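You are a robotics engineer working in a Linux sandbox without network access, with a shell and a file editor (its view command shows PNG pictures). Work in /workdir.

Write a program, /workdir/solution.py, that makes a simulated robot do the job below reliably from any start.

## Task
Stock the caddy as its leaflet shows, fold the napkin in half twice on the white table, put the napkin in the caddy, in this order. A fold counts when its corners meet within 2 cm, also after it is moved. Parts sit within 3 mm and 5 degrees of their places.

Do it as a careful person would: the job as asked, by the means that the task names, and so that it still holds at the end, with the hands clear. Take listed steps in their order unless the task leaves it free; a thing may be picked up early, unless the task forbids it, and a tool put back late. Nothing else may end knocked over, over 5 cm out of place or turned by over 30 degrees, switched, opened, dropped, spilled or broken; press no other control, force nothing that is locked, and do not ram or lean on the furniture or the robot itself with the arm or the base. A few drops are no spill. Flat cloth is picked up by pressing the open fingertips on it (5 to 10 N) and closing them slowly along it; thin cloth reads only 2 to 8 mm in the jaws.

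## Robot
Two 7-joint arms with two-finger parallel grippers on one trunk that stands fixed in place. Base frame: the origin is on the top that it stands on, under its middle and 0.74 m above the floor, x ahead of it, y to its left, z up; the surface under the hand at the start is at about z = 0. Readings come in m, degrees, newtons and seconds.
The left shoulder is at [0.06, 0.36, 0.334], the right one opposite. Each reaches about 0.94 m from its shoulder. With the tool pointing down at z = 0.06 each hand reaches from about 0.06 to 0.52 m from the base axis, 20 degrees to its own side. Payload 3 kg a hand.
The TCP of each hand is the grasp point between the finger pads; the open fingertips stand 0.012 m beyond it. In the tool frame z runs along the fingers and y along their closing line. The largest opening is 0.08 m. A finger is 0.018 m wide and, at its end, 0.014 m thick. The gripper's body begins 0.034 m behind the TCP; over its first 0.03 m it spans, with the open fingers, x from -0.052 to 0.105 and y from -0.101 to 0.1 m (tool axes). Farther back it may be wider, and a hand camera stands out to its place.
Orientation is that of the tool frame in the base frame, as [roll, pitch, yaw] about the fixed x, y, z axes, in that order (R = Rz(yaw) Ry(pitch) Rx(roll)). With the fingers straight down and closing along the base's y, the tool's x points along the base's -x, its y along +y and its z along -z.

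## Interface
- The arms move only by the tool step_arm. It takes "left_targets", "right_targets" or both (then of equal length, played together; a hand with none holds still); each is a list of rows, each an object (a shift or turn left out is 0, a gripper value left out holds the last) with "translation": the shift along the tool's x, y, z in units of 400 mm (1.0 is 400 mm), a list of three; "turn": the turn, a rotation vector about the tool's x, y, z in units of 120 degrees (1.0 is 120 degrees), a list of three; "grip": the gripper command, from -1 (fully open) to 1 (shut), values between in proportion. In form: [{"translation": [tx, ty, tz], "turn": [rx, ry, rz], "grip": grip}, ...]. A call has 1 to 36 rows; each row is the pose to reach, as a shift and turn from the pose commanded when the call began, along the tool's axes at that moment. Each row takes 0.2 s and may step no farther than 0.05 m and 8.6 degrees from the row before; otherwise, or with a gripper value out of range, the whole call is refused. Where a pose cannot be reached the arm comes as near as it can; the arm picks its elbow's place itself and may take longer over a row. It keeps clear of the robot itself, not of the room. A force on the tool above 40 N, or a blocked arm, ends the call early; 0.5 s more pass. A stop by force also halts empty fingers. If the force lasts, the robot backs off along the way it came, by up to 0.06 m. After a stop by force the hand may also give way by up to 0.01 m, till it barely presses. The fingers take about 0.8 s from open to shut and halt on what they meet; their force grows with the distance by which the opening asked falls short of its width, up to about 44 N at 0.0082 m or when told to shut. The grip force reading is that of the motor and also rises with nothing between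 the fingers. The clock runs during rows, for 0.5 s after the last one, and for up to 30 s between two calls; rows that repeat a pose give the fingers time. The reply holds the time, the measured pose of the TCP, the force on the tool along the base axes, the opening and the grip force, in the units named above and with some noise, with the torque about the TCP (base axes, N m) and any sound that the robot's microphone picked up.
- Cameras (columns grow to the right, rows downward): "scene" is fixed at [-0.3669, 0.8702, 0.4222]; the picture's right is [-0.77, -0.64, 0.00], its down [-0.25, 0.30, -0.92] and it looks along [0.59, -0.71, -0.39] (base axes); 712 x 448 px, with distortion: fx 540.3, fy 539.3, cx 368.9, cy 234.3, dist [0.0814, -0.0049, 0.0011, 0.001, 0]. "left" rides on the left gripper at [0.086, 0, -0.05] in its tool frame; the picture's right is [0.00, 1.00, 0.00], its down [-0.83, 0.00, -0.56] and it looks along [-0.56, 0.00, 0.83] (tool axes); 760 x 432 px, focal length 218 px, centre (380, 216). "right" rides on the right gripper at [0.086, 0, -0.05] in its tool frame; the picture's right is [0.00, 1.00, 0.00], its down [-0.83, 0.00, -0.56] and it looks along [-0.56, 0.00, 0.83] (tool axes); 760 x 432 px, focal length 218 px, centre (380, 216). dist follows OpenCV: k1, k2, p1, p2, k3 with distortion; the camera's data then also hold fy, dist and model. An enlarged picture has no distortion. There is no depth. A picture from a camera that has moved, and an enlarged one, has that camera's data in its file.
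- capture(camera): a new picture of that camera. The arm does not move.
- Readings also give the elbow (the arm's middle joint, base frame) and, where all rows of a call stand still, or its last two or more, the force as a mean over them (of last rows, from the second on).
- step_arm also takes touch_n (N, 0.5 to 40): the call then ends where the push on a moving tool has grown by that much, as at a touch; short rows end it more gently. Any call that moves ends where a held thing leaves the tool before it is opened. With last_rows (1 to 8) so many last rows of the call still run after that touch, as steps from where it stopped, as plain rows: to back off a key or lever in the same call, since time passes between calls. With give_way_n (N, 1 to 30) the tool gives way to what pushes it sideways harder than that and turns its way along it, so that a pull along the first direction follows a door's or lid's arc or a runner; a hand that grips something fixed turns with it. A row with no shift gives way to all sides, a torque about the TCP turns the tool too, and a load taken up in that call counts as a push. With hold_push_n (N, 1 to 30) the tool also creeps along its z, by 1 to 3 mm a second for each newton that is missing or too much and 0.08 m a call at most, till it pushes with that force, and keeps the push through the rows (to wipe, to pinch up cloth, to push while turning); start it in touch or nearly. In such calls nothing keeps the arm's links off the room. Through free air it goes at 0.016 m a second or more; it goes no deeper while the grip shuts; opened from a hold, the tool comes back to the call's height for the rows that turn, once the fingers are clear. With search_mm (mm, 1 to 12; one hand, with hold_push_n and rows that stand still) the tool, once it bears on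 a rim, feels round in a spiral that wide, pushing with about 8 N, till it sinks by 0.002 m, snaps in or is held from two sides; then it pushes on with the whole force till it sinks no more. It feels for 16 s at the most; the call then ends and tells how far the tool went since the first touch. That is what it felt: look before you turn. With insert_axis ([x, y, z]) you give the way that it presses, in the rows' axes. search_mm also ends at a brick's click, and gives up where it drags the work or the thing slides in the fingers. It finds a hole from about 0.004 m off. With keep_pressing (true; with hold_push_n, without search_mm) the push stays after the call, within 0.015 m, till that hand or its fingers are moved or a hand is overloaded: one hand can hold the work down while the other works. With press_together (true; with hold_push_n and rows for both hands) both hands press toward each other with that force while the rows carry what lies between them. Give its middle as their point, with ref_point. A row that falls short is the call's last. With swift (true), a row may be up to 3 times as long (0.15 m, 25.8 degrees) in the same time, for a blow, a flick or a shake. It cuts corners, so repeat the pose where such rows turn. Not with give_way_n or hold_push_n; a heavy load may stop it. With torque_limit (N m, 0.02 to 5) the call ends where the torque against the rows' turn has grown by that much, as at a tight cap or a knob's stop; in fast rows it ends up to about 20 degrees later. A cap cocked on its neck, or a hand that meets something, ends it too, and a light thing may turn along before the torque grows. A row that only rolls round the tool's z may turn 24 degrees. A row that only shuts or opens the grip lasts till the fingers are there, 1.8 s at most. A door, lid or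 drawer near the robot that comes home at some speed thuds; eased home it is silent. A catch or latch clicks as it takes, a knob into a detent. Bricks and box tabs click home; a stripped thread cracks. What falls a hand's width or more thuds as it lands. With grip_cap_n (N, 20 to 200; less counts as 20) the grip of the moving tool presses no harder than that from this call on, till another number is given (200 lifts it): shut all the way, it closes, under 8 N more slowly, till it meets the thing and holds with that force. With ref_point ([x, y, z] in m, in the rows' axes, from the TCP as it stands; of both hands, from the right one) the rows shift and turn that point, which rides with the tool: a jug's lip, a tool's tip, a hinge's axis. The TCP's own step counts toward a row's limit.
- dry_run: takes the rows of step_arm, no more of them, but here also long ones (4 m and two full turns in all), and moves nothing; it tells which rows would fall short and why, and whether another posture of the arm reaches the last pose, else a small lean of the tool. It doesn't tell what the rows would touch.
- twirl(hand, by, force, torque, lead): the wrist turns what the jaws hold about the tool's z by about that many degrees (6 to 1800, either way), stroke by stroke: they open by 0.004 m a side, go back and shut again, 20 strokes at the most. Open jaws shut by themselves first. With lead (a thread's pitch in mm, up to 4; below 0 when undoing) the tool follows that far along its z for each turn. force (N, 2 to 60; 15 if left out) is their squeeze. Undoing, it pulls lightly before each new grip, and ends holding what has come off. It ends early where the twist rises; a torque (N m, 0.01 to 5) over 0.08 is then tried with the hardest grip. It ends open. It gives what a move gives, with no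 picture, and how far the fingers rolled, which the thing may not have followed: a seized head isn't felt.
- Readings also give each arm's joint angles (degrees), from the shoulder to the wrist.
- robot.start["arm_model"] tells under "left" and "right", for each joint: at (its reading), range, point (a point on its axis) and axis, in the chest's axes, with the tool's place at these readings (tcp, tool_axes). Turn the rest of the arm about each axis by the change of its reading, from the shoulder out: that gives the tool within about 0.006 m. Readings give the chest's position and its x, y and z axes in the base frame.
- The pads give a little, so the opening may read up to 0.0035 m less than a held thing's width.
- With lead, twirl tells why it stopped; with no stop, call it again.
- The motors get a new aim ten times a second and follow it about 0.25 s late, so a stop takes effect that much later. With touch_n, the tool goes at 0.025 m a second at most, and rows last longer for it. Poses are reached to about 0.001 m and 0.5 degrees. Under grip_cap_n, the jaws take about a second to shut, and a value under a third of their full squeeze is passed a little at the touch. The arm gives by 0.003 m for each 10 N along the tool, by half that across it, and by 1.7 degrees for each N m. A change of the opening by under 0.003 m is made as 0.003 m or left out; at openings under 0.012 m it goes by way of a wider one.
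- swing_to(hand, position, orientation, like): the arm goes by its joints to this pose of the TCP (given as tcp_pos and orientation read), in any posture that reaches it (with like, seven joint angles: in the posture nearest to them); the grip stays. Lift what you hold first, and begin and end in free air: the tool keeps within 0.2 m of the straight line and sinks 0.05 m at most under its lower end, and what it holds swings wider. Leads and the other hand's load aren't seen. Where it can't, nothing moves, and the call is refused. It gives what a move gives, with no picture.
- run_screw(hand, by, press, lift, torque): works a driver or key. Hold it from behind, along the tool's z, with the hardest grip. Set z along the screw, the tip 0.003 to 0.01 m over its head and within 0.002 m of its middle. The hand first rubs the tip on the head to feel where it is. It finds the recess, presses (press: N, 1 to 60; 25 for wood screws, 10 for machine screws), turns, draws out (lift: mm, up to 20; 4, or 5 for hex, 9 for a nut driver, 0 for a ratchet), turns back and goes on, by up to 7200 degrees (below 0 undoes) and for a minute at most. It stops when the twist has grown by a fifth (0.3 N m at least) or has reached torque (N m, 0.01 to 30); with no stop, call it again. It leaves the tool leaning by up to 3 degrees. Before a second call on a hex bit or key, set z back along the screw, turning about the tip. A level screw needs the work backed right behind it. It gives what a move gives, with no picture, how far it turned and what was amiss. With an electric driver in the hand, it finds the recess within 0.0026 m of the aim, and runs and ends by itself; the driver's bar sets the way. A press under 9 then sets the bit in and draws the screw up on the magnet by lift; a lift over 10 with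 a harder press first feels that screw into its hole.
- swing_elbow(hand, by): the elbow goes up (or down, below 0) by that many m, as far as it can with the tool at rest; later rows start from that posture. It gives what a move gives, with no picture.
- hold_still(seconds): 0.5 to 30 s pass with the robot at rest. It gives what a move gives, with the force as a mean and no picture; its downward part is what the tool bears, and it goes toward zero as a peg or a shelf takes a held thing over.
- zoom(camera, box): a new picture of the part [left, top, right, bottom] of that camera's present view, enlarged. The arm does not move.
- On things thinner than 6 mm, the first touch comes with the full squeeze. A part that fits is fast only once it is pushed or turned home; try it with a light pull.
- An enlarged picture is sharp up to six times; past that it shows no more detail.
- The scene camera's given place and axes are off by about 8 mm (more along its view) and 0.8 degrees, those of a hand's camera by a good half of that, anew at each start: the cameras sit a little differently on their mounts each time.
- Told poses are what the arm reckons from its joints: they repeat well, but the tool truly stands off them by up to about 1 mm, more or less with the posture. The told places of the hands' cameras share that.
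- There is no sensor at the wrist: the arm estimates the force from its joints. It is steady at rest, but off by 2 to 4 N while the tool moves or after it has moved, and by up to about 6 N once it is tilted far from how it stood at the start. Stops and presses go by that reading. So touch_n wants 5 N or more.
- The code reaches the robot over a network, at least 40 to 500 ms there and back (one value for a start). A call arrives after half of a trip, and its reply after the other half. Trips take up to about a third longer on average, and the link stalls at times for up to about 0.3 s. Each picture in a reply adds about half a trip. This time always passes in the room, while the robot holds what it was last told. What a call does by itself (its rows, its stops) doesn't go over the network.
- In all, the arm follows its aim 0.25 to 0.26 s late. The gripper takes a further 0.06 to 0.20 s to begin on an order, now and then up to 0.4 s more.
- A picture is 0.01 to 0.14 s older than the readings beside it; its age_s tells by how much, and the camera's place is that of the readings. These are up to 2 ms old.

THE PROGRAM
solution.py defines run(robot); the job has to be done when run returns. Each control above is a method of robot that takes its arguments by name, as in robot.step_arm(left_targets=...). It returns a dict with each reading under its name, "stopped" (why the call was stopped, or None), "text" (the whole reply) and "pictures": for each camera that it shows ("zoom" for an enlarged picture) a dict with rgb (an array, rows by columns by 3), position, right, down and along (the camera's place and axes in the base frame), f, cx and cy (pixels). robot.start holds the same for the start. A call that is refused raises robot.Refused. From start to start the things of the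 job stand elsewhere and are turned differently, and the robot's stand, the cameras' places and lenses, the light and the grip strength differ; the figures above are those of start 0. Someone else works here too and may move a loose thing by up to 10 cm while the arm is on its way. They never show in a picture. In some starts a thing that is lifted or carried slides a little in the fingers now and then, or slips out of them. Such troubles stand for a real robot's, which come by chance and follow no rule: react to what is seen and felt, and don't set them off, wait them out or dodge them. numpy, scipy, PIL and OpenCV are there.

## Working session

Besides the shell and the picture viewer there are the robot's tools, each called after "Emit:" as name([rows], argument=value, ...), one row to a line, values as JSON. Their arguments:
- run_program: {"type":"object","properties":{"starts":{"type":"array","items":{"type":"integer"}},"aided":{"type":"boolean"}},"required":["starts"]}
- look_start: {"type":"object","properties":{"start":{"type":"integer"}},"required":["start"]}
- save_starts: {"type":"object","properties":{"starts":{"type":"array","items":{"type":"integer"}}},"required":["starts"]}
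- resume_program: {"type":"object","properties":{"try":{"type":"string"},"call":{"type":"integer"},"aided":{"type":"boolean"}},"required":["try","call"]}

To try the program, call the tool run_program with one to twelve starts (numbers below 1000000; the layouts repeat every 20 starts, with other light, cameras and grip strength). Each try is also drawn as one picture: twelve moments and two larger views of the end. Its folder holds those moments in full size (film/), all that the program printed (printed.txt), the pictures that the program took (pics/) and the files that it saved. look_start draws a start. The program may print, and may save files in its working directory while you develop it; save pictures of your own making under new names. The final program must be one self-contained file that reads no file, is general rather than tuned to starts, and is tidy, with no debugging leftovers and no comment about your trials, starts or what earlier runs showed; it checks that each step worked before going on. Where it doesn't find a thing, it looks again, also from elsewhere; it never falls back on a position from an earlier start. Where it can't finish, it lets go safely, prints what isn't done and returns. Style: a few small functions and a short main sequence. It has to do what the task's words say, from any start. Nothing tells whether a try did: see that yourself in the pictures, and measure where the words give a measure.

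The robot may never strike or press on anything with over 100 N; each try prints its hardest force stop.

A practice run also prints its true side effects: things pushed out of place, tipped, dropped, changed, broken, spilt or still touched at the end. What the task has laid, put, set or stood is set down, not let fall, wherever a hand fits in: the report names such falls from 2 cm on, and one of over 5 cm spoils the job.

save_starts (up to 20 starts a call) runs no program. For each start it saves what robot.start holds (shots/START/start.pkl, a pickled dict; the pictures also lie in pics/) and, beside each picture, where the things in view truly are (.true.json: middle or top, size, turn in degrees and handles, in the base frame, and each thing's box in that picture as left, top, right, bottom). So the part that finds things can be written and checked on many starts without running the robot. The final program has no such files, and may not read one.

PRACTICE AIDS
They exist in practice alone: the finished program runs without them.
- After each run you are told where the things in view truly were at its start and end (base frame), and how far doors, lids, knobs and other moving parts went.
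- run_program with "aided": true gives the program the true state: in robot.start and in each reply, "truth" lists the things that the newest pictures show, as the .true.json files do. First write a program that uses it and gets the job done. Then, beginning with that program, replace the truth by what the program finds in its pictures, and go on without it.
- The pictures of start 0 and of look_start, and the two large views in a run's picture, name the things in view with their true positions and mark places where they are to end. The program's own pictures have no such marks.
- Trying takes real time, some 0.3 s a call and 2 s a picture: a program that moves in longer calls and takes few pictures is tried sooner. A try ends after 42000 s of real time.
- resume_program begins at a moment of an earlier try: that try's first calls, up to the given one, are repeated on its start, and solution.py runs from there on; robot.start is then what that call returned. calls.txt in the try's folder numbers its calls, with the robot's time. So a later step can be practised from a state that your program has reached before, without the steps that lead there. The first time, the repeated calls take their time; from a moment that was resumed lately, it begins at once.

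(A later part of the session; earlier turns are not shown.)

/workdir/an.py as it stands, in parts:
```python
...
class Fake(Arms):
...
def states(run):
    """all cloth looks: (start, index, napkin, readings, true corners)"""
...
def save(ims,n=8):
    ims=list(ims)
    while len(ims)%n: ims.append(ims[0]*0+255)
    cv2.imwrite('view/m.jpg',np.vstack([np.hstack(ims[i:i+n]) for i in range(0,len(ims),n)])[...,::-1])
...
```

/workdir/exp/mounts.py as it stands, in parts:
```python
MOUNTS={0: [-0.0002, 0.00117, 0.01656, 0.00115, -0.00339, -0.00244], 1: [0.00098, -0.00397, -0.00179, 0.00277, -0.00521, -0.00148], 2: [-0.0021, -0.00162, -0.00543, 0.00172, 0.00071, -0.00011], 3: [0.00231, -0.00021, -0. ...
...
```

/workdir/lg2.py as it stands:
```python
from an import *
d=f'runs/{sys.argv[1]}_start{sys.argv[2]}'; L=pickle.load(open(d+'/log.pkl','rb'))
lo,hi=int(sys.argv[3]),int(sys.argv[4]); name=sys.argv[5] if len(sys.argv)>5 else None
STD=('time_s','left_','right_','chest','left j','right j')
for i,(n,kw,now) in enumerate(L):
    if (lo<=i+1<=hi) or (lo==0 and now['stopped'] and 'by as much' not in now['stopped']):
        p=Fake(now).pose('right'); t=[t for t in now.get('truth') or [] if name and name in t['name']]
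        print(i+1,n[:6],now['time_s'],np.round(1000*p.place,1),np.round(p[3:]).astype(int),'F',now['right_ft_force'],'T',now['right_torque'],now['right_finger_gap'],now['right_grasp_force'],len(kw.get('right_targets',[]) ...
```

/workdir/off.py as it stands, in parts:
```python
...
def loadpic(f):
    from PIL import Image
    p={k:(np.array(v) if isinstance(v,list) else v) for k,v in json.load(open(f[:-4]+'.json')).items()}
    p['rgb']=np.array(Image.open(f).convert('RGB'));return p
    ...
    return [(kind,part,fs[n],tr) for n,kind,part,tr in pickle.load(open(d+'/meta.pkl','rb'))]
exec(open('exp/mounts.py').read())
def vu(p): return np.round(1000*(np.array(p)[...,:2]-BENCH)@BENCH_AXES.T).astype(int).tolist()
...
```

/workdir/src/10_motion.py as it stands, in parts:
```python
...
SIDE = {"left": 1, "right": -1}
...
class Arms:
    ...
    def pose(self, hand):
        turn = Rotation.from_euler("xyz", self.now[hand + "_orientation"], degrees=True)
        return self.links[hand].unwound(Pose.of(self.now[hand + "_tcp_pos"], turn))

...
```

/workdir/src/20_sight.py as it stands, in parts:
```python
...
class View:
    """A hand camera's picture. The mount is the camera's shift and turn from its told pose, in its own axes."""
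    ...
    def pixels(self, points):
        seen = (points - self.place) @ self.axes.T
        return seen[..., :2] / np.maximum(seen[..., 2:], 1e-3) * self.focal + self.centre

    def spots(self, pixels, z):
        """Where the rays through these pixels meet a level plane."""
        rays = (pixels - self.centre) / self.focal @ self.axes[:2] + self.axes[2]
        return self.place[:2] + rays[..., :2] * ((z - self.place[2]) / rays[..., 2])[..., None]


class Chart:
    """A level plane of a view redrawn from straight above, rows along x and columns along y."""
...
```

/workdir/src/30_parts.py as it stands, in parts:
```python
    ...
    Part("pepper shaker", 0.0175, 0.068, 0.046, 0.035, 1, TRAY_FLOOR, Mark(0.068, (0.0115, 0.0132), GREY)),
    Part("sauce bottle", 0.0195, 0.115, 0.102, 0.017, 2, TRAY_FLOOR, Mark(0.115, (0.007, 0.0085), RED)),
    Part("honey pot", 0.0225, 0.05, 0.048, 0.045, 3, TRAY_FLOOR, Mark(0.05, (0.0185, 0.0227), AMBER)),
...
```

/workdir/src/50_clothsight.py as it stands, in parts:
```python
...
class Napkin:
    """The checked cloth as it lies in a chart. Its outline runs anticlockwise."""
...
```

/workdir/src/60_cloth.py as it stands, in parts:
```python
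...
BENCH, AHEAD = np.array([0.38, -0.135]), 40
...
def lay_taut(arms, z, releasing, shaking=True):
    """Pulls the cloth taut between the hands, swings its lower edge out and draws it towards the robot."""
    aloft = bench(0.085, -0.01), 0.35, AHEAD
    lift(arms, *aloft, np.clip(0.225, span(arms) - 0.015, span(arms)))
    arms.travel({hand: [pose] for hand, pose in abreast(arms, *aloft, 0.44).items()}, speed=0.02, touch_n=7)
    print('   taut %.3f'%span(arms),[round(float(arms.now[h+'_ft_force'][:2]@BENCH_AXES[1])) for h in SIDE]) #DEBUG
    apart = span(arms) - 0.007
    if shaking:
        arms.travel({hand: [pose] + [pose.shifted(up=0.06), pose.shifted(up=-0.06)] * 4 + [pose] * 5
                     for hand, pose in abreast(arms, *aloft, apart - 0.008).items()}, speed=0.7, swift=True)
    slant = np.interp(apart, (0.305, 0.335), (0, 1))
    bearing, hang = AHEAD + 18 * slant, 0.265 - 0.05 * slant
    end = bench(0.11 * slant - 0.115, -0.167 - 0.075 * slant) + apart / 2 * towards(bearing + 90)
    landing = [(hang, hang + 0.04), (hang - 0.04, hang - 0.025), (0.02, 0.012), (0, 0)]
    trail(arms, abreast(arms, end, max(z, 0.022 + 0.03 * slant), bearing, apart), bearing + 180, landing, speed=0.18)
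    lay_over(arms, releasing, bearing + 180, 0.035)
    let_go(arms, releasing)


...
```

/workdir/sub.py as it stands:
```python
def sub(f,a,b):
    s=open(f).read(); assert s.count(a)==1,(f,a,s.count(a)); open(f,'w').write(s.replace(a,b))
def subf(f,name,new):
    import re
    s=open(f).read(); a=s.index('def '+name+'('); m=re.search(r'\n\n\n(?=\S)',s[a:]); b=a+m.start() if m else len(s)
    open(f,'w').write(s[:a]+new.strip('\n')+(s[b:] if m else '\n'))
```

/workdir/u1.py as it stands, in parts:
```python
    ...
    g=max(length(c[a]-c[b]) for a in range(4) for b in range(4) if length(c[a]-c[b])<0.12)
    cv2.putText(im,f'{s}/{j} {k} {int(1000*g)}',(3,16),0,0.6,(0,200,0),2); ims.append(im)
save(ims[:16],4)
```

```bash
cd /workdir && sed -i 's/0.0195, 0.115, 0.102, 0.017/0.0195, 0.115, 0.106, 0.017/' src/30_parts.py && cat > u15.py <<'E'
from an import *
d=f'runs/{sys.argv[1]}_start{sys.argv[2]}'; L=pickle.load(open(d+'/log.pkl','rb')); name=sys.argv[3]
last=None
for i,(n,kw,now) in enumerate(L):
    t=[t for t in now.get('truth') or [] if t['name']==name]
    if t:
        c=(t[0]['centre'],t[0]['tilt'])
        if c!=last: print(i+1,now['time_s'],n,c)
        last=c; lasti=i+1
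print(lasti)
E
python3 u15.py 112 98 "salt shaker"; python3 lg2.py 112 98 0 0 | cut -c1-250; python3 lg2.py 112 99 0 0 | cut -c1-250; sed -n '/MOUNT/,$p' runs/112_start98/printed.txt | cut -c1-170 | head -150
```

```text
334 step_a 671.0 [ 499.8 -500.2  240.4] [0 0 0] F [1.8, -0.1, 0.6] T [0.03, 0.21, -0.04] 0.08 0.1 0 2row 2 (he held thing left the tool; the comman []
566 step_a 1223.3 [408.7 -44.9  15.6] [-6  0  0] F [0.1, -1.2, 1.0] T [0.08, 0.07, 0.06] 0.0128 0.2 4 2row 2 (the held thing left the tool; the comma []
162 step_a 279.6 [ 479.7 -549.7  119.5] [-90   5   0] F [1.1, 1.9, 0.0] T [-0.17, 0.28, -0.13] 0.024 21.5 8 6row 6 (the force on the tool passed its limit  []
227 step_a 428.4 [ 500.8 -499.7  239.6] [0 0 0] F [1.3, 2.1, 0.0] T [-0.31, 0.09, -0.15] 0.08 0.1 0 1row 16 the held thing left the tool; the comma []
MOUNT [-0.00282, 0.00169, -0.00334, 0.00507, 0.00098, 0.0005] 251.1
   T spread [[-153, -157], [-57, -116], [95, -76], [-89, -47]] z [4 1 1 6] open 0.22 top 0.069
   A0.21 254.9
   pinch ('left', [49, -66], -154, 0, 0.0022, 44) 271
   T spread [[26, -59], [35, 73], [159, 303], [26, 75]] z [ 1  1 84  1] open 0.37 top 0.084
   A0.38 285.4
   pinch ('right', [126, 3], 15, 0, 0.0018, 44) 298
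   taut 0.319 [-4, 6]
   T spread [[-99, -212], [84, 9], [-105, 239], [-11, -47]] z [ 7 12 52  3] open 0.53 top 0.052
   A0.54 319.4
   pinch ('right', [40, 20], -7, 6, 0.0018, 44) 333
   taut 0.244 [-1, 3]
   T spread [[145, -224], [-97, -199], [-102, 110], [85, 86]] z [ 1 14 11  5] open 0.71 top 0.033
   A0.73 354.5
   shape [289, 280, 253, 303] [7, 4, 5, 4] 31 dg 20
   hem [142, -224] [124, 62] 286
   pinch ('right', [110, -212], -46, 0, 0.002, 44) ('left', [98, 17], -46, 0, 0.0018, 44) 370
   taut 0.238 [-3, 2]
   T spread [[-107, -177], [159, -149], [80, 162], [-147, 133]] z [ 3  6  3 31] open 0.76 top 0.043
   A0.76 388.5
   shape [297, 295, 277, 283] [1, 6, 26, 4] 47 dg -7
   pinch ('left', [122, -143], -221, 0, 0.002, 44) 405
   T spread [[218, 96], [129, 282], [-78, 264], [-92, 40]] z [ 7 54  1 32] open 0.57 top 0.081
   A0.60 413.3
   pinch ('right', [-56, 104], 16, 36, 0.0018, 44) 425
   taut 0.385 [-3, 4]
   T spread [[37, 108], [-107, 201], [-62, -7], [36, -96]] z [ 2 28  1  1] open 0.35 top 0.053
   A0.36 448.7
   pinch ('right', [-12, -23], 20, 18, 0.0018, 44) 460
   taut 0.325 [-4, 4]
   T spread [[35, -145], [-67, 25], [39, 79], [77, -224]] z [2 3 1 1] open 0.53 top 0.056
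   A0.53 482.8
   hem [72, -225] [32, 80] 307
   pinch ('right', [39, -214], -43, 0, 0.002, 44) ('left', [-3, 27], -43, 0, 0.002, 40) 499
   taut 0.252 [-3, 3]
   T spread [[154, -158], [73, 80], [-107, 141], [-104, -184]] z [1 1 2 9] open 0.67 top 0.041
   A0.68 516.7
   hem [152, -159] [72, 96] 267
TROUBLE swing_to was refused: it found no way there; nothing moved
TROUBLE a move ended early: out of reach
   T spread [[154, -158], [73, 80], [-107, 141], [-104, -184]] z [1 1 2 9] open 0.67 top 0.041
   A0.68 526.3
   pinch ('left', [130, -104], 50, 0, 0.0018, 44) 541
   T spread [[122, 254], [25, 244], [-109, 150], [193, 141]] z [38  1  4  8] open 0.4 top 0.079
   A0.40 548.7
TROUBLE the napkin cannot be handled where it lies
   T spread [[122, 254], [25, 244], [-109, 150], [193, 141]] z [38  1  4  8] open 0.4 top 0.079
   A0.40 550.1
TROUBLE the napkin cannot be handled where it lies
   T spread [[60, 180], [24, 245], [-110, 151], [191, 144]] z [23  1  3  8] open 0.37 top 0.061
   A0.40 557.9
   pinch ('left', [156, 123], -220, 0, 0.0028, 44) 574
   T spread [[73, 137], [150, -64], [86, 68], [120, 264]] z [ 1  2  1 56] open 0.38 top 0.084
   A0.43 591.1
   pinch ('right', [47, 37], 87, 3, 0.0018, 44) 605
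   taut 0.308 [-5, 4]
   T spread [[-136, -40], [-39, -154], [134, 121], [-97, 182]] z [ 1 12  1 31] open 0.67 top 0.055
   A0.72 627.9
   pinch ('right', [100, 102], 189, 0, 0.002, 44) 642
TROUBLE a move ended early: out of reach
TROUBLE a move ended early: out of reach
   T spread [[-131, -25], [-5, -125], [147, 121], [-102, 198]] z [ 1 11  1 22] open 0.68 top 0.037
   A0.71 655.6
   shape [231, 301, 278, 319] [1, 9, 3, 23] 16 dg 65
   reshut [('left', 0.0128, 1.1)]
   pinch ('left', [-34, -101], -255, 0, 0.0018, 44) 673
   T spread [[88, 136], [129, 275], [196, 205], [-94, 193]] z [ 1 36  1 19] open 0.36 top 0.072
   A0.38 682.7
TROUBLE the napkin cannot be handled where it lies
   T spread [[88, 136], [129, 275], [196, 205], [-94, 193]] z [ 1 36  1 19] open 0.36 top 0.072
   A0.38 684.3
TROUBLE the napkin cannot be handled where it lies
   T spread [[88, 136], [69, 188], [196, 205], [-93, 192]] z [ 1 17  1 17] open 0.33 top 0.047
   A0.33 693.3
   pinch ('left', [52, 104], -235, 0, 0.0028, 44) 709
   T spread [[106, 248], [81, 97], [-18, -31], [112, 87]] z [54  1  4  1] open 0.35 top 0.084
   A0.35 725.1
   pinch ('right', [157, 50], -21, 0, 0.0, 34) 736
TROUBLE the napkin is not between the fingers
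   T spread [[105, 248], [81, 97], [-25, -28], [105, 86]] z [55  1  4  1] open 0.34 top 0.084
   A0.34 742.8
   pinch ('right', [14, 36], 19, 12, 0.0022, 45) 756
   taut 0.284 [-4, 3]
   T spread [[-97, 169], [-91, -27], [-126, -133], [82, 57]] z [32  1  2  1] open 0.44 top 0.054
   A0.47 776.3
   pinch ('right', [9, 19], 4, 15, 0.002, 44) 787
   taut 0.245 [-5, 4]
   T spread [[-140, 47], [71, 52], [45, -215], [-17, -168]] z [3 1 8 5] open 0.48 top 0.033
   A0.48 809.0
   reshut [('left', 0.0104, 39.9)]
   pinch ('left', [32, -167], -146, 0, 0.0026, 44) 827
   T spread [[14, 39], [148, 127], [158, 283], [140, 7]] z [ 1  4 39  2] open 0.33 top 0.084
   A0.36 840.7
   reshut [('right', 0.0076, 6.4)]
   reshut [('right', 0.0032, 8.7)]
   pinch ('right', [133, 40], 19, 0, 0.0028, 42) 871
   T spread [[14, 39], [148, 129], [158, 282], [150, 28]] z [ 2  6 39  7] open 0.33 top 0.084
   A0.35 877.3
   pinch ('right', [61, 61], 124, 0, 0.0022, 44) 891
   taut 0.267 [-2, 2]
   T spread [[-58, -78], [90, 143], [-80, 230], [-75, -82]] z [ 1 11 22 27] open 0.5 top 0.054
   A0.54 914.7
TROUBLE the napkin cannot be handled where it lies
   T spread [[-58, -78], [92, 144], [-49, 233], [-76, -81]] z [ 1 11  1 28] open 0.55 top 0.028
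   A0.56 921.2
   pinch ('left', [-118, 146], -151, 0, 0.0022, 44) 936
   T spread [[13, 91], [211, 221], [71, 297], [51, 136]] z [ 1 12  5 21] open 0.33 top 0.087
   A0.31 942.9
   pinch ('right', [55, 80], 127, 0, 0.0022, 44) 957
   taut 0.265 [-1, 2]
   T spread [[-97, -43], [40, 169], [-134, 187], [-121, 72]] z [ 2 10  1  1] open 0.28 top 0.057
   A0.29 981.0
TROUBLE the napkin cannot be handled where it lies
   T spread [[-100, -41], [41, 170], [-133, 189], [-120, 85]] z [ 1 10  1  1] open 0.28 top 0.057
   A0.29 987.5
   pinch ('left', [4, 154], -113, 4, 0.0016, 44) 1001
   T spread [[142, 100], [147, 281], [100, 57], [-27, -5]] z [ 1 36 13  1] open 0.33 top 0.085
   A0.37 1014.7
   pinch ('right', [61, 24], -27, 0, 0.002, 44) 1028
   taut 0.319 [-4, 5]
   T spread [[-47, -62], [-87, 221], [98, 76], [-91, -180]] z [ 5  9  3 18] open 0.58 top 0.054
   A0.62 1049.3
   pinch ('right', [76, 44], 6, 0, 0.0024, 44) 1061
   taut 0.267 [-4, 3]
TROUBLE the napkin would not lie open
   T fetch [[60, -28], [-93, 69], [-118, -188], [120, -139]] z [ 6 14 12  1] open 0.55 top 0.031
   A0.56 1084.3
   fetch [[60,-28],[-93,69],[-118,-188],[120,-139]] [ 6 14 12  1] 0.031
   GAPS fetch {}
   T spread [[60, -28], [-93, 69], [-118, -188], [120, -139]] z [ 6 14 12  1] open 0.55 top 0.031
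   A0.56 1085.5
   pinch ('left', [70, -153], -219, 0, 0.002, 44) 1102
   T spread [[48, 213], [-30, 54], [211, 148], [135, 262]] z [ 9 22 13 26] open 0.4 top 0.083
   A0.45 1110.9
   pinch ('right', [56, 64], -23, 0, 0.0018, 44) 1124
   taut 0.319 [-3, 4]
   T spread [[93, 61], [-143, -69], [-10, 75], [-86, 183]] z [ 1  1 24 11] open 0.4 top 0.053
   A0.42 1146.5
   pinch ('right', [42, 13], -1, 5, 0.0018, 44) 1160
   taut 0.304 [-2, 4]
   T spread [[-71, -173], [51, -85], [-131, -23], [-84, 121]] z [ 1  1  1 16] open 0.45 top 0.034
   A0.47 1182.9
   pinch ('left', [40, -121], -205, 0, 0.002, 44) 1198
   T spread [[168, 211], [118, 271], [67, 41], [-3, 30]] z [ 1 29  1 14] open 0.28 top 0.083
   A0.30 1213.2
   reshut [('right', 0.0128, 0.2)]
   pinch ('right', [80, 51], -7, 0, 0.0012, 44) 1226
   taut 0.349 [-5, 5]
   T spread [[62, 54], [-116, 193], [68, 31], [-153, -98]] z [17  5 12 16] open 0.39 top 0.051
   A0.42 1249.3Traceback (most recent call last):
  File "/workdir/u15.py", line 10, in <module>
    print(lasti)
          ^^^^^
NameError: name 'lasti' is not defined. Did you mean: 'last'?
```

```bash
cd /workdir && cat an.py; python3 - <<'E'
import pickle
L=pickle.load(open('runs/112_start98/log.pkl','rb'))
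names=set()
for n,kw,now in L:
    for t in now.get('truth') or []: names.add(t['name'])
print(names)
E
python3 lg2.py 112 99 155 168 | cut -c1-220
```

```text
from sq import *
import sys,os
class Fake(Arms):
    def __init__(s,now):
        s.now=now; s.links=LK; s.failed_spots=[]; s.mount=np.zeros(6)
def states(run):
    """all cloth looks: (start, index, napkin, readings, true corners)"""
    f=f'view/states_{run}.pkl'
    if not os.path.exists(f):
        out=[]
        for d in sorted(glob.glob(f'runs/{run}_*')):
            if not os.path.exists(d+'/meta.pkl'): continue
            L=pickle.load(open(d+'/log.pkl','rb')); M=pickle.load(open(d+'/meta.pkl','rb')); s=int(d.split('start')[1])
            for j,(m,(k,p,pf,tr)) in enumerate([x for x in zip(M,metas(d)) if x[1][0]!='survey']):
                t=[t for t in tr or [] if t['name']=='napkin']
                now={a:b for a,b in L[m[0]-1][2].items() if a!='truth'}
                out.append((s,j,k,pf,now,np.array(t[0]['own_corners']) if t else None))
        pickle.dump(out,open(f,'wb'))
    return pickle.load(open(f,'rb'))
def napk(s,pf): return Napkin(Chart(View(loadpic(pf),np.array(MOUNTS.get(s,[0]*6),float)),BENCH,0.3,0.002))
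def pic(n,c,label,gs=(),tips=False,size=240,crop=None):
    im=np.ascontiguousarray(n.chart.rgb.astype(np.uint8))
    for g in gs: drawg(im,n.chart,g,(0,200,0))
    if tips:
        for t in n.tips: cv2.putText(im,'%.2f'%t.merit,px(n.chart,t.spot+0.02*towards(t.inward+180)),0,0.45,(0,0,0),1)
    if c is not None:
        for i,q in enumerate(c): cv2.circle(im,px(n.chart,q),3,(0,0,255),-1); cv2.putText(im,str(i),px(n.chart,q),0,0.55,(0,0,255),2)
    cv2.putText(im,label,(3,im.shape[0]-8),0,0.6,(0,90,0),2)
    return cv2.resize(im,(size,size),interpolation=cv2.INTER_AREA)
def save(ims,n=8):
    ims=list(ims)
    while len(ims)%n: ims.append(ims[0]*0+255)
    cv2.imwrite('view/m.jpg',np.vstack([np.hstack(ims[i:i+n]) for i in range(0,len(ims),n)])[...,::-1])
if __name__=='__main__':
    ims=[]
    for s,j,k,pf,now,c in states(sys.argv[1]):
        a=Fake(now)
        if a.gap('left')<0.01 and length(a.pose('left').spot-ANCHOR)<0.01:
            n=napk(s,pf); ims.append(pic(n,c,f'{s}/{j}',[next_corner(a,n)],True))
    print(len(ims)); lo=int(sys.argv[2]); save(ims[lo:lo+56])
{'hot sauce bottle', 'folded beige shorts', 'wooden table caddy', 'white salt shaker', 'caddy', 'blue shorts', 'black pepper shaker', 'honey pot', 'honey pot lid', 'steel shaker cap', 'red jar lid', 'folded grey shorts', 'white table', 'napkin', 'leaflet', 'black sauce cap'}
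155 step_a 264.4 [ 255.1 -592.2   22.2] [-90   5   0] F [0.9, 1.2, -0.7] T [-0.27, 0.06, -0.08] 0.0381 0.0 1  []
156 step_a 265.5 [ 256.6 -592.6   22.3] [-90   5   0] F [-0.1, 0.5, 0.0] T [-0.17, -0.02, -0.15] 0.0381 0.1 1  []
157 step_a 267.0 [ 256.5 -592.5   22.1] [-90   5   0] F [-0.1, 0.5, -0.1] T [-0.16, -0.02, -0.15] 0.0235 21.0 1  []
158 step_a 272.2 [ 477.2 -550.3  151.8] [-90   5   0] F [-1.1, -1.3, 0.0] T [0.12, -0.09, 0.0] 0.0235 21.0 22  []
159 step_a 273.6 [ 478.2 -549.   147.5] [-90   4   0] F [3.4, 1.0, 0.6] T [-0.14, 0.36, 0.0] 0.0235 20.9 2  []
160 step_a 274.6 [ 478.7 -548.3  147.2] [-90   5   0] F [2.5, 1.3, 0.0] T [-0.22, 0.28, -0.08] 0.0235 21.5 1  []
161 step_a 277.6 [ 479.3 -549.   123.8] [-90   5   0] F [1.0, 3.0, 1.3] T [-0.24, 0.27, -0.05] 0.0235 20.8 11 1row 10  the force on the tool changed by as mu []
162 step_a 279.6 [ 479.7 -549.7  119.5] [-90   5   0] F [1.1, 1.9, 0.0] T [-0.17, 0.28, -0.13] 0.024 21.5 8 6row 6 (the force on the tool passed its limit  []
163 step_a 280.9 [ 479.7 -549.8  119.4] [-90   5   0] F [1.9, 1.7, -0.8] T [-0.18, 0.3, -0.13] 0.036 0.0 1  []
164 step_a 282.2 [ 479.6 -549.7  189.6] [-90   5   0] F [1.0, 0.4, -1.5] T [0.06, 0.26, 0.08] 0.036 0.1 2  []
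165 zoom 282.2 [ 479.6 -549.7  189.6] [-90   5   0] F [1.0, 0.4, -1.5] T [0.06, 0.26, 0.08] 0.036 0.1 0  []
166 step_a 284.3 [ 479.4 -549.4  219.8] [-90   5   0] F [1.0, -0.5, 0.1] T [0.2, 0.25, 0.03] 0.0798 0.2 1  []
167 swing_ 287.2 [ 510.2 -211.1  289.9] [ 0 30  0] F [2.5, 0.8, -3.1] T [-0.01, 0.44, 0.08] 0.0798 0.1 0  []
168 zoom 287.2 [ 510.2 -211.1  289.9] [ 0 30  0] F [2.5, 0.8, -3.1] T [-0.01, 0.44, 0.08] 0.0798 0.1 0  []
```

View /workdir/runs/112_start98/film.png

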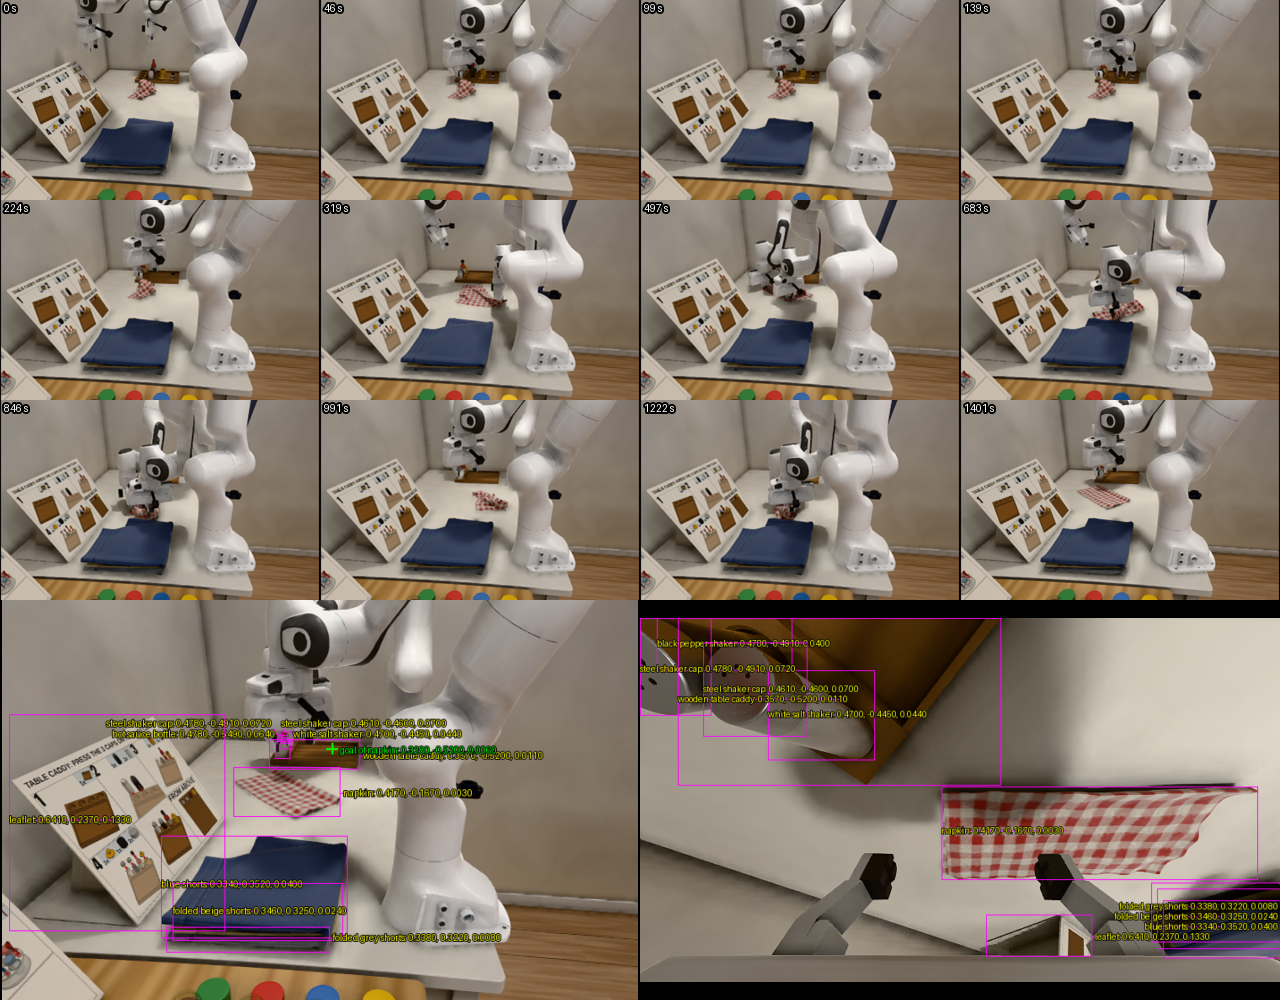

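```bash
cd /workdir && python3 u15.py 112 98 "white salt shaker"; python3 u15.py 112 98 "wooden table caddy"
```

```text
1 3.0 swing_to ([0.402, -0.447, 0.04], 0)
22 41.9 step_arm ([0.476, -0.433, 0.088], 0)
23 43.1 step_arm ([0.476, -0.433, 0.066], 0)
24 46.1 step_arm ([0.476, -0.433, 0.04], 0)
117 180.7 step_arm ([0.477, -0.433, 0.04], 1)
118 182.6 step_arm ([0.477, -0.433, 0.04], 0)
250 474.4 step_arm ([0.475, -0.436, 0.041], 7)
251 476.1 step_arm ([0.47, -0.445, 0.044], 34)
646
1 3.0 swing_to ([0.357, -0.52, 0.011], 0)
646
```

```bash
cd /workdir && python3 lg2.py 112 98 240 254 "napkin" | cut -c1-250; python3 - <<'E'
from an import *
L=pickle.load(open('runs/112_start98/log.pkl','rb'))
for i in range(244,253):
    n,kw,now=L[i]; a=Fake(now)
    t=[t for t in now.get('truth') or [] if t['name']=='napkin']
    print(i+1,n,[ (np.round(1000*a.pose(h).place).astype(int).tolist(),np.round(a.pose(h)[3:]).astype(int).tolist()) for h in SIDE], np.round(1000*np.array(t[0]['own_corners'])).astype(int).tolist())
E
```

```text
245 step_arm [([180, -40, 50], [-10, 0, 0]), ([386, -160, 16], [20, 18, 0])] [[360, -38, 3], [169, -50, 28], [337, -178, 1], [471, -180, 1]]
246 step_arm [([180, -40, 50], [-10, 0, 0]), ([385, -160, 16], [20, 18, 0])] [[355, -34, 2], [169, -50, 27], [335, -176, 1], [472, -175, 1]]
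247 step_arm [([379, 0, 349], [-29, 0, -1]), ([523, -174, 351], [1, 0, 0])] [[564, -120, 219], [367, -5, 326], [435, -143, 113], [584, -178, 184]]
248 step_arm [([347, 38, 350], [-29, -1, 0]), ([555, -212, 350], [1, 0, 0])] [[557, -109, 267], [331, 29, 337], [399, -52, 137], [584, -204, 174]]
249 step_arm [([352, 31, 349], [-29, 0, 0]), ([551, -208, 350], [1, 0, 0])] [[559, -116, 248], [335, 22, 336], [349, -54, 97], [596, -217, 176]]
250 step_arm [([222, -118, 36], [-21, 0, 0]), ([460, -329, 40], [9, 0, -2])] [[466, -209, 9], [207, -129, 23], [370, -47, 1], [563, -248, 1]]
251 step_arm [([198, -144, 55], [-21, 0, 0]), ([434, -357, 54], [9, 0, 0])] [[500, -223, 2], [313, -159, 3], [359, -49, 1], [583, -257, 1]]
252 step_arm [([259, -92, 150], [-21, 0, 0]), ([496, -307, 150], [9, 0, 0])] [[500, -223, 2], [313, -159, 3], [359, -49, 1], [583, -257, 1]]
253 swing_to [([330, 140, 250], [-45, 0, 0]), ([496, -306, 150], [9, 0, 0])] [[500, -223, 2], [313, -159, 3], [359, -49, 1], [583, -257, 1]]Traceback (most recent call last):
  File "/workdir/lg2.py", line 8, in <module>
    print(i+1,n[:6],now['time_s'],np.round(1000*p.place,1),np.round(p[3:]).astype(int),'F',now['right_ft_force'],'T',now['right_torque'],now['right_finger_gap'],now['right_grasp_force'],len(kw.get('right_targets',[])),(now['stopped'] or '')[15:16].join(['',''])+(now['stopped'] or '')[11:18]+(now['stopped'] or '')[31:70],[(x['centre'],x['tilt']) for x in t])
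                                                                                                                                                                                                                                                                                                                                                ~^^^^^^^^
KeyError: 'tilt'
```

```bash
cd /workdir && python3 - <<'E'
from sub import *
sub('src/60_cloth.py',"max(z, 0.022 + 0.03 * slant)","0.052 if slant else z")
E
for s in 91 99; do echo == $s; sed -n '/MOUNT/,$p' runs/112_start$s/printed.txt | cut -c1-170 | tac | sed '/hang1/q' | tac | grep -v "^   T " | head -60; done; cat u2.py u5.py
```

```text
== 91
   landed [[77,142],[76,-191],[75,-195],[78,138]] [1 1 3 1] 0.025
   A0.50 671.9
   fold1 [[74,143],[74,-190],[72,-194],[74,139]] [1 1 3 1] 0.007
   GAPS fold1 {'03': 4, '12': 4}
   shape [162, 334, 162, 331] [2, 3, 2, 1] 4 dg 5
   slid [-8, -23] [11, -49] 5
   A0.50 690.5
   fold1 [[73,126],[102,-208],[101,-211],[75,122]] [1 1 3 1] 0.007
   GAPS fold1 {'03': 5, '12': 3}
   shape [163, 336, 163, 323] [3, 4, 4, 2] 6 dg 5
   pinch ('right', [-36, -176], 45, 0, 0.0031, 43) ('left', [84, -173], 45, 33, 0.0019, 44) 706
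   pinched [[76,123],[89,-180],[94,-173],[78,119]] [1 1 2 1] 0.027
   down [[76,122],[-24,1],[80,78],[77,117]] [ 1  5 13  1] 0.037
   swept [[76,122],[-25,9],[83,117],[78,118]] [ 1  5 10  1] 0.03
   brushed [[77,122],[-16,23],[84,122],[78,118]] [1 7 5 1] 0.036
   brushed [[77,122],[-14,24],[84,122],[78,118]] [1 8 5 1] 0.035
   A0.25 731.4
   fold2 [[77,122],[-14,24],[84,122],[78,118]] [1 8 5 1] 0.035
   GAPS fold2 {'02': 8, '03': 4, '23': 8}
   shape [164, 165, 164, 169] [3, 1, 0, 3] 5 dg 10
   slid [3, 35] [84, 93] -9
   A0.25 769.4
   fold3 [[168,167],[69,83],[174,166],[168,163]] [ 1 21  5  1] 0.028
   GAPS fold3 {'02': 7, '03': 4, '23': 7}
   shape [164, 166, 165, 166] [3, 3, 1, 2] 4 dg 9
   pinch ('right', [19, 32], 82, 14, 0.0, 33) 782
TROUBLE the napkin is not between the fingers
   A0.25 787.6
   fold3 [[169,162],[62,86],[175,161],[169,158]] [ 1 21  4  1] 0.029
   GAPS fold3 {'02': 7, '03': 4, '23': 7}
   shape [159, 166, 167, 158] [1, 1, 3, 1] 5 dg 7
   pinch ('right', [18, 47], 76, 12, 0.0, 20) 804
TROUBLE the napkin is not between the fingers
   A0.25 809.6
   fold3 [[173,159],[57,96],[179,157],[172,155]] [ 1 21  4  1] 0.028
   GAPS fold3 {'02': 7, '03': 4, '23': 7}
   shape [159, 165, 167, 160] [1, 1, 2, 1] 5 dg 6
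   pinch ('right', [5, 60], 70, 15, 0.0018, 43) 822
   pinch [[172,155],[56,96],[172,156],[170,151]] [ 1 36  5  2] 0.036
   GAPS pinch {'02': 4, '03': 4, '23': 5}
   gate [[-16,-11],[-115,-94],[-22,-10],[-16,-15]] [ 1 45  5  2] 0.052
   GAPS gate {'02': 7, '03': 3, '23': 7}
   in [[-184,-236],[-314,-262],[-191,-231],[-186,-237]] [ 7 38 14  8] 0.043
   GAPS in {'02': 11, '03': 2, '23': 10}
   TRAY [[-183,-235],[-314,-261],[-191,-232],[-186,-237]] [ 7 37 14  8] 0.042
   GAPS TRAY {'02': 10, '03': 3, '23': 9}
   shape [157, 175, 159, 162] [7, 5, 3, 1] 6 dg 7
TIME 837.3
Done: the caddy is stocked and the folded napkin lies in it.
real 2881.0666558742523 08:26:36
.
.
.
                                                                                                                                                                          
== 99
   landed [[67,145],[74,136],[76,-189],[56,-168]] [1 1 1 1] 0.027
   A0.51 668.9
   fold1 [[67,145],[74,136],[76,-189],[56,-168]] [1 1 1 1] 0.016
   GAPS fold1 {'01': 11, '23': 29}
   shape [167, 337, 163, 334] [1, 5, 7, 0] 9 dg 4
   slid [-5, -22] [11, -49] 5
   A0.51 691.0
   fold1 [[62,124],[71,117],[102,-208],[80,-190]] [1 1 1 1] 0.016
   GAPS fold1 {'01': 11, '23': 29}
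   shape [166, 338, 164, 328] [4, 7, 9, 2] 8 dg 3
   reshut [('right', 0.0107, 18.4)]
   reshut [('right', 0.0131, 19.4)]
   reshut [('right', 0.0131, 19.6)]
   pinch ('right', [-36, -181], 45, 0, 0.0029, 5) ('left', [84, -176], 45, 33, 0.003, 21) 723
   pinched [[70,118],[78,109],[98,-175],[79,-177]] [ 1  1 13  0] 0.032
   down [[70,118],[77,109],[82,82],[61,76]] [ 1  1 27 14] 0.045
   swept [[71,118],[80,114],[82,115],[68,86]] [ 1  1 18 13] 0.022
   brushed [[71,118],[81,115],[83,119],[71,98]] [ 1  1 13 16] 0.016
   brushed [[73,118],[81,116],[85,120],[72,99]] [ 1  1 12 16] 0.016
   A0.26 749.9
   fold2 [[73,118],[81,116],[85,120],[72,99]] [ 1  1 12 16] 0.016
   GAPS fold2 {'01': 8, '02': 16, '03': 24, '12': 12, '13': 24, '23': 24}
   shape [165, 166, 170, 169] [3, 4, 0, 4] 5 dg 10
   slid [6, 32] [84, 93] -9
   A0.26 792.9
   fold3 [[162,165],[171,162],[174,165],[158,147]] [ 1  1 12 16] 0.016
   GAPS fold3 {'01': 9, '02': 15, '03': 24, '12': 11, '13': 25, '23': 24}
   shape [166, 167, 169, 169] [4, 5, 2, 5] 7 dg 11
   pinch ('right', [16, 37], 79, 14, 0.0021, 21) 805
   pinch [[162,160],[168,157],[169,161],[152,140]] [ 1  1 10 15] 0.028
   GAPS pinch {'01': 7, '02': 11, '03': 26, '12': 10, '13': 26, '23': 27}
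   gate [[-24,-14],[-17,-19],[-17,-13],[-33,-35]] [ 1  1  8 15] 0.05
   GAPS gate {'01': 8, '02': 9, '03': 26, '12': 9, '13': 26, '23': 27}
   in [[-186,-243],[-185,-247],[-184,-245],[-209,-258]] [ 7  7 16 21] 0.035
   GAPS in {'01': 3, '02': 9, '03': 30, '12': 9, '13': 29, '23': 28}
   TRAY [[-185,-243],[-184,-246],[-184,-245],[-208,-257]] [ 7  7 17 21] 0.035
   GAPS TRAY {'01': 3, '02': 10, '03': 30, '12': 10, '13': 29, '23': 27}
   shape [159, 173, 163, 158] [1, 7, 10, 1] 9 dg 10
TIME 822.8
Done: the caddy is stocked and the folded napkin lies in it.
real 3031.381977558136 08:29:34
.
.
.
                                                                                                                                                                          
from an import *
# last spread picture before each fold 1
S=states(sys.argv[1]); ims=[]
for i,(s,j,k,pf,now,c) in enumerate(S):
    if k=='hang1':
        s,j,k,pf,now,c=S[i-1]; c2=S[i+1][5]
        v=View(loadpic(pf),np.array(MOUNTS.get(s,[0]*6),float)); ch=Chart(v,c[:,:2].mean(0),0.24,0.002,0.001)
        im=np.ascontiguousarray(ch.rgb.astype(np.uint8))
        for n,q in enumerate(c):
            q2=v.spots(v.pixels(q),0.002); cv2.circle(im,px(ch,q2),2,(0,0,255),-1); cv2.putText(im,f'{n}:{q[2]*1000:.0f}',px(ch,q2),0,0.5,(0,0,255),1)
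        g={f'{a}{b}':int(1000*length(c2[a]-c2[b])) for a in range(4) for b in range(a+1,4) if length(c2[a]-c2[b])<0.12}
        cv2.putText(im,f'{s}/{j} {g}',(3,16),0,0.6,(0,150,0),2); ims.append(im)
save(ims[:16],4)
from an import *
S=states(sys.argv[1]); rows=[]
for spec in sys.argv[2:]:
    st,ci=map(int,spec.split(':')); ims=[]
    d=f'runs/{sys.argv[1]}_start{st}'
    M=[m for m in pickle.load(open(d+'/meta.pkl','rb')) if m[1]!='survey']; P=pinches(d)
    for s,j,k,pf,now,c in S:
        if s!=st: continue
        if k!='spread': break
        v=View(loadpic(pf),np.array(MOUNTS.get(s,[0]*6),float)); ch=Chart(v,c[ci,:2],0.06,0.002,0.06/80)
        im=np.ascontiguousarray(ch.rgb.astype(np.uint8))
        for i,h,g,gap in P:
            if M[j][0]<=i<M[j+1][0]:
                a=towards(g.yaw+90)*0.0315
                for e in(-1,1):
                    b=np.array([px(ch,g.spot+e*a+x*towards(g.yaw)+y*towards(g.yaw+90)) for x,y in((.009,.007),(.009,-.007),(-.009,-.007),(-.009,.007))]); cv2.polylines(im,[b],True,(0,200,0),1)
        q=v.spots(v.pixels(c[ci]),0.002); cv2.circle(im,px(ch,q),2,(0,0,255),-1)
        cv2.putText(im,f'{s}/{j} c{ci} z{c[ci,2]*1000:.0f}',(3,12),0,0.45,(0,0,0),1); ims.append(im)
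    ims=ims[-12:]
    while len(ims)%12: ims.append(ims[0]*0+255)
    rows+=ims
save(rows,12)
```

```bash
cd /workdir && cat > u16.py <<'E'
from an import *
# for run/start: last spread pic, fold1 pic, fold2 pic, enlarged
def mount_of(d):
    for l in open(d+'/printed.txt'):
        if 'MOUNT' in l: return np.array(eval(l[l.index('['):l.index(']')+1]))
    return np.array(MOUNTS.get(int(d.split('start')[1]),[0]*6),float)
if __name__=='__main__':
  S=states(sys.argv[1]); ims=[]
  for st in map(int,sys.argv[2:]):
    T=[x for x in S if x[0]==st]; m=mount_of(f'runs/{sys.argv[1]}_start{st}')
    i=max(i for i,x in enumerate(T) if x[2]=='hang1')
    for s,j,k,pf,now,c in [T[i-1]]+[x for x in T[i+1:] if x[2] in('fold1','fold2')][1:3]:
        v=View(loadpic(pf),m); ch=Chart(v,c[:,:2].mean(0) if k=='spread' else Napkin(Chart(v,BENCH,0.3,0.002)).middle,0.25 if k!='fold2' else 0.14,0.002,0.001 if k!='fold2' else 0.00056)
        im=np.ascontiguousarray(ch.rgb.astype(np.uint8))[:500,:500].copy()
        for n,q in enumerate(c):
            q2=v.spots(v.pixels(q),0.002); cv2.circle(im,px(ch,q2),2,(0,0,255),-1); cv2.putText(im,f'{n}:{q[2]*1000:.0f}',px(ch,q2),0,0.5,(0,0,255),1)
        cv2.putText(im,f'{s}/{j} {k}',(3,16),0,0.6,(0,150,0),2); ims.append(im)
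  save(ims,3)
E
python3 u16.py 112 91 99 94
```

```text
(no output)
```

View /workdir/view/m.jpg

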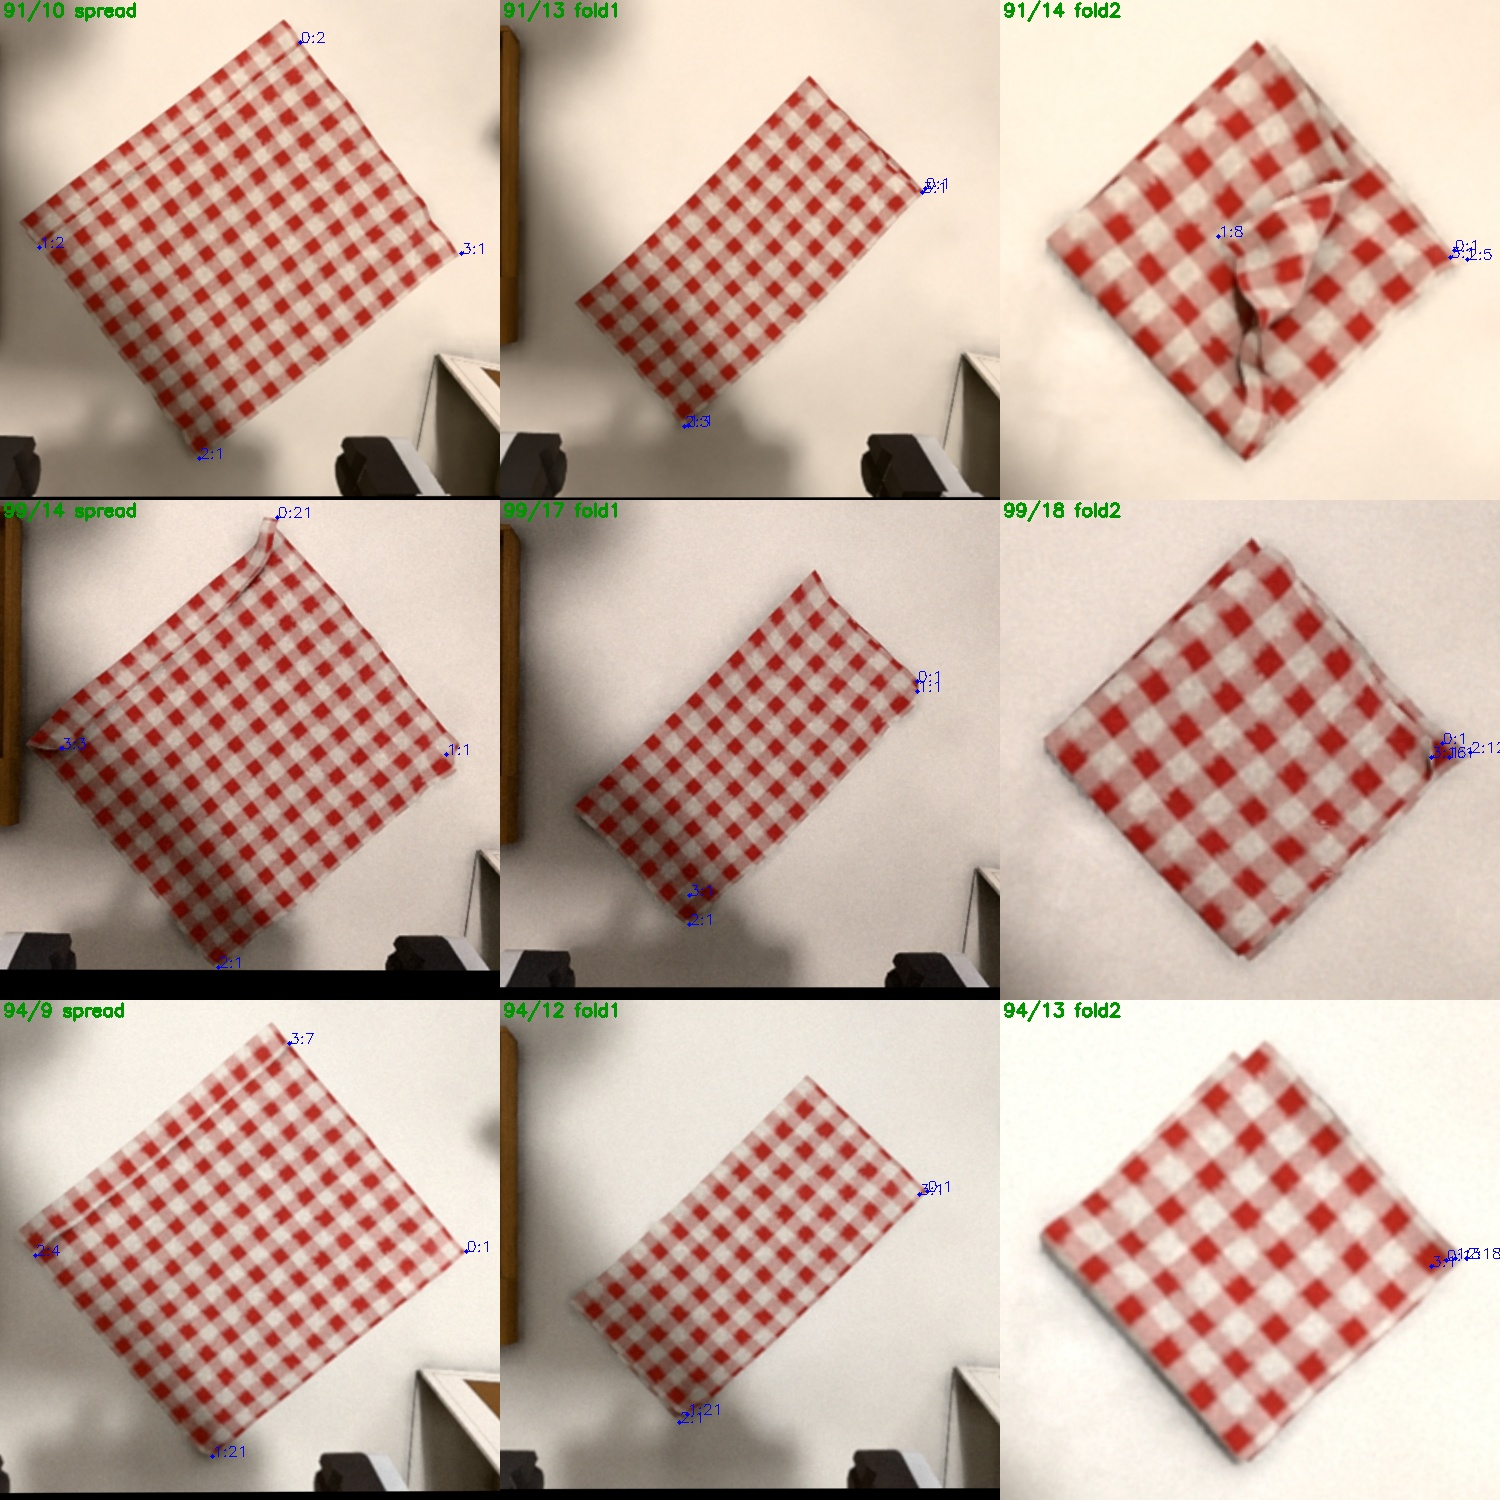

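```bash
cd /workdir && tail -c 300 exp/mounts.py; python3 - <<'E'
import glob,re
M={}
for d in sorted(glob.glob('runs/109_start*')+glob.glob('runs/112_start*')):
    for l in open(d+'/printed.txt'):
        if 'MOUNT' in l: M[int(d.split('start')[1])]=eval(l[l.index('['):l.index(']')+1])
open('exp/mounts.py','a').write(f'\nMOUNTS.update({M})\n')
E
python3 u5.py 112 99:3 99:1 94:1 98:1 98:3 97:1 97:3; grep "GAPS fold1" runs/112_*/printed.txt
```

```text
024, -0.00092, 0.00075, -0.00062]})

MOUNTS.update({16: [0.002, 0.00328, 0.00037, 0.00631, 0.00571, 0.0031], 17: [-0.00061, 0.00172, 0.00851, 0.0011, -0.00082, -0.00085], 18: [-0.00618, 7e-05, -0.00112, 0.00728, -0.00304, -0.00252], 19: [-0.00728, -0.00095, -0.00128, -0.00172, -0.00236, -0.00174]})
runs/112_start101/printed.txt:   GAPS fold1 {'03': 9, '12': 8}
runs/112_start101/printed.txt:   GAPS fold1 {'03': 8, '12': 7}
runs/112_start91/printed.txt:   GAPS fold1 {'03': 4, '12': 4}
runs/112_start91/printed.txt:   GAPS fold1 {'03': 5, '12': 3}
runs/112_start92/printed.txt:   GAPS fold1 {'01': 11, '23': 5}
runs/112_start92/printed.txt:   GAPS fold1 {'01': 10, '23': 5}
runs/112_start93/printed.txt:   GAPS fold1 {'01': 12, '23': 10}
runs/112_start93/printed.txt:   GAPS fold1 {'01': 10, '23': 11}
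runs/112_start94/printed.txt:   GAPS fold1 {'03': 9, '12': 25}
runs/112_start94/printed.txt:   GAPS fold1 {'03': 8, '12': 26}
runs/112_start95/printed.txt:   GAPS fold1 {'03': 4, '12': 8}
runs/112_start95/printed.txt:   GAPS fold1 {'03': 4, '12': 8}
runs/112_start96/printed.txt:   GAPS fold1 {'03': 7, '12': 9}
runs/112_start96/printed.txt:   GAPS fold1 {'03': 7, '12': 6}
runs/112_start97/printed.txt:   GAPS fold1 {'01': 9, '23': 17}
runs/112_start97/printed.txt:   GAPS fold1 {'01': 9, '23': 16}
runs/112_start98/printed.txt:   GAPS fold1 {'01': 20, '23': 15}
runs/112_start98/printed.txt:   GAPS fold1 {'01': 19, '23': 14}
runs/112_start99/printed.txt:   GAPS fold1 {'01': 11, '23': 29}
runs/112_start99/printed.txt:   GAPS fold1 {'01': 11, '23': 29}
```

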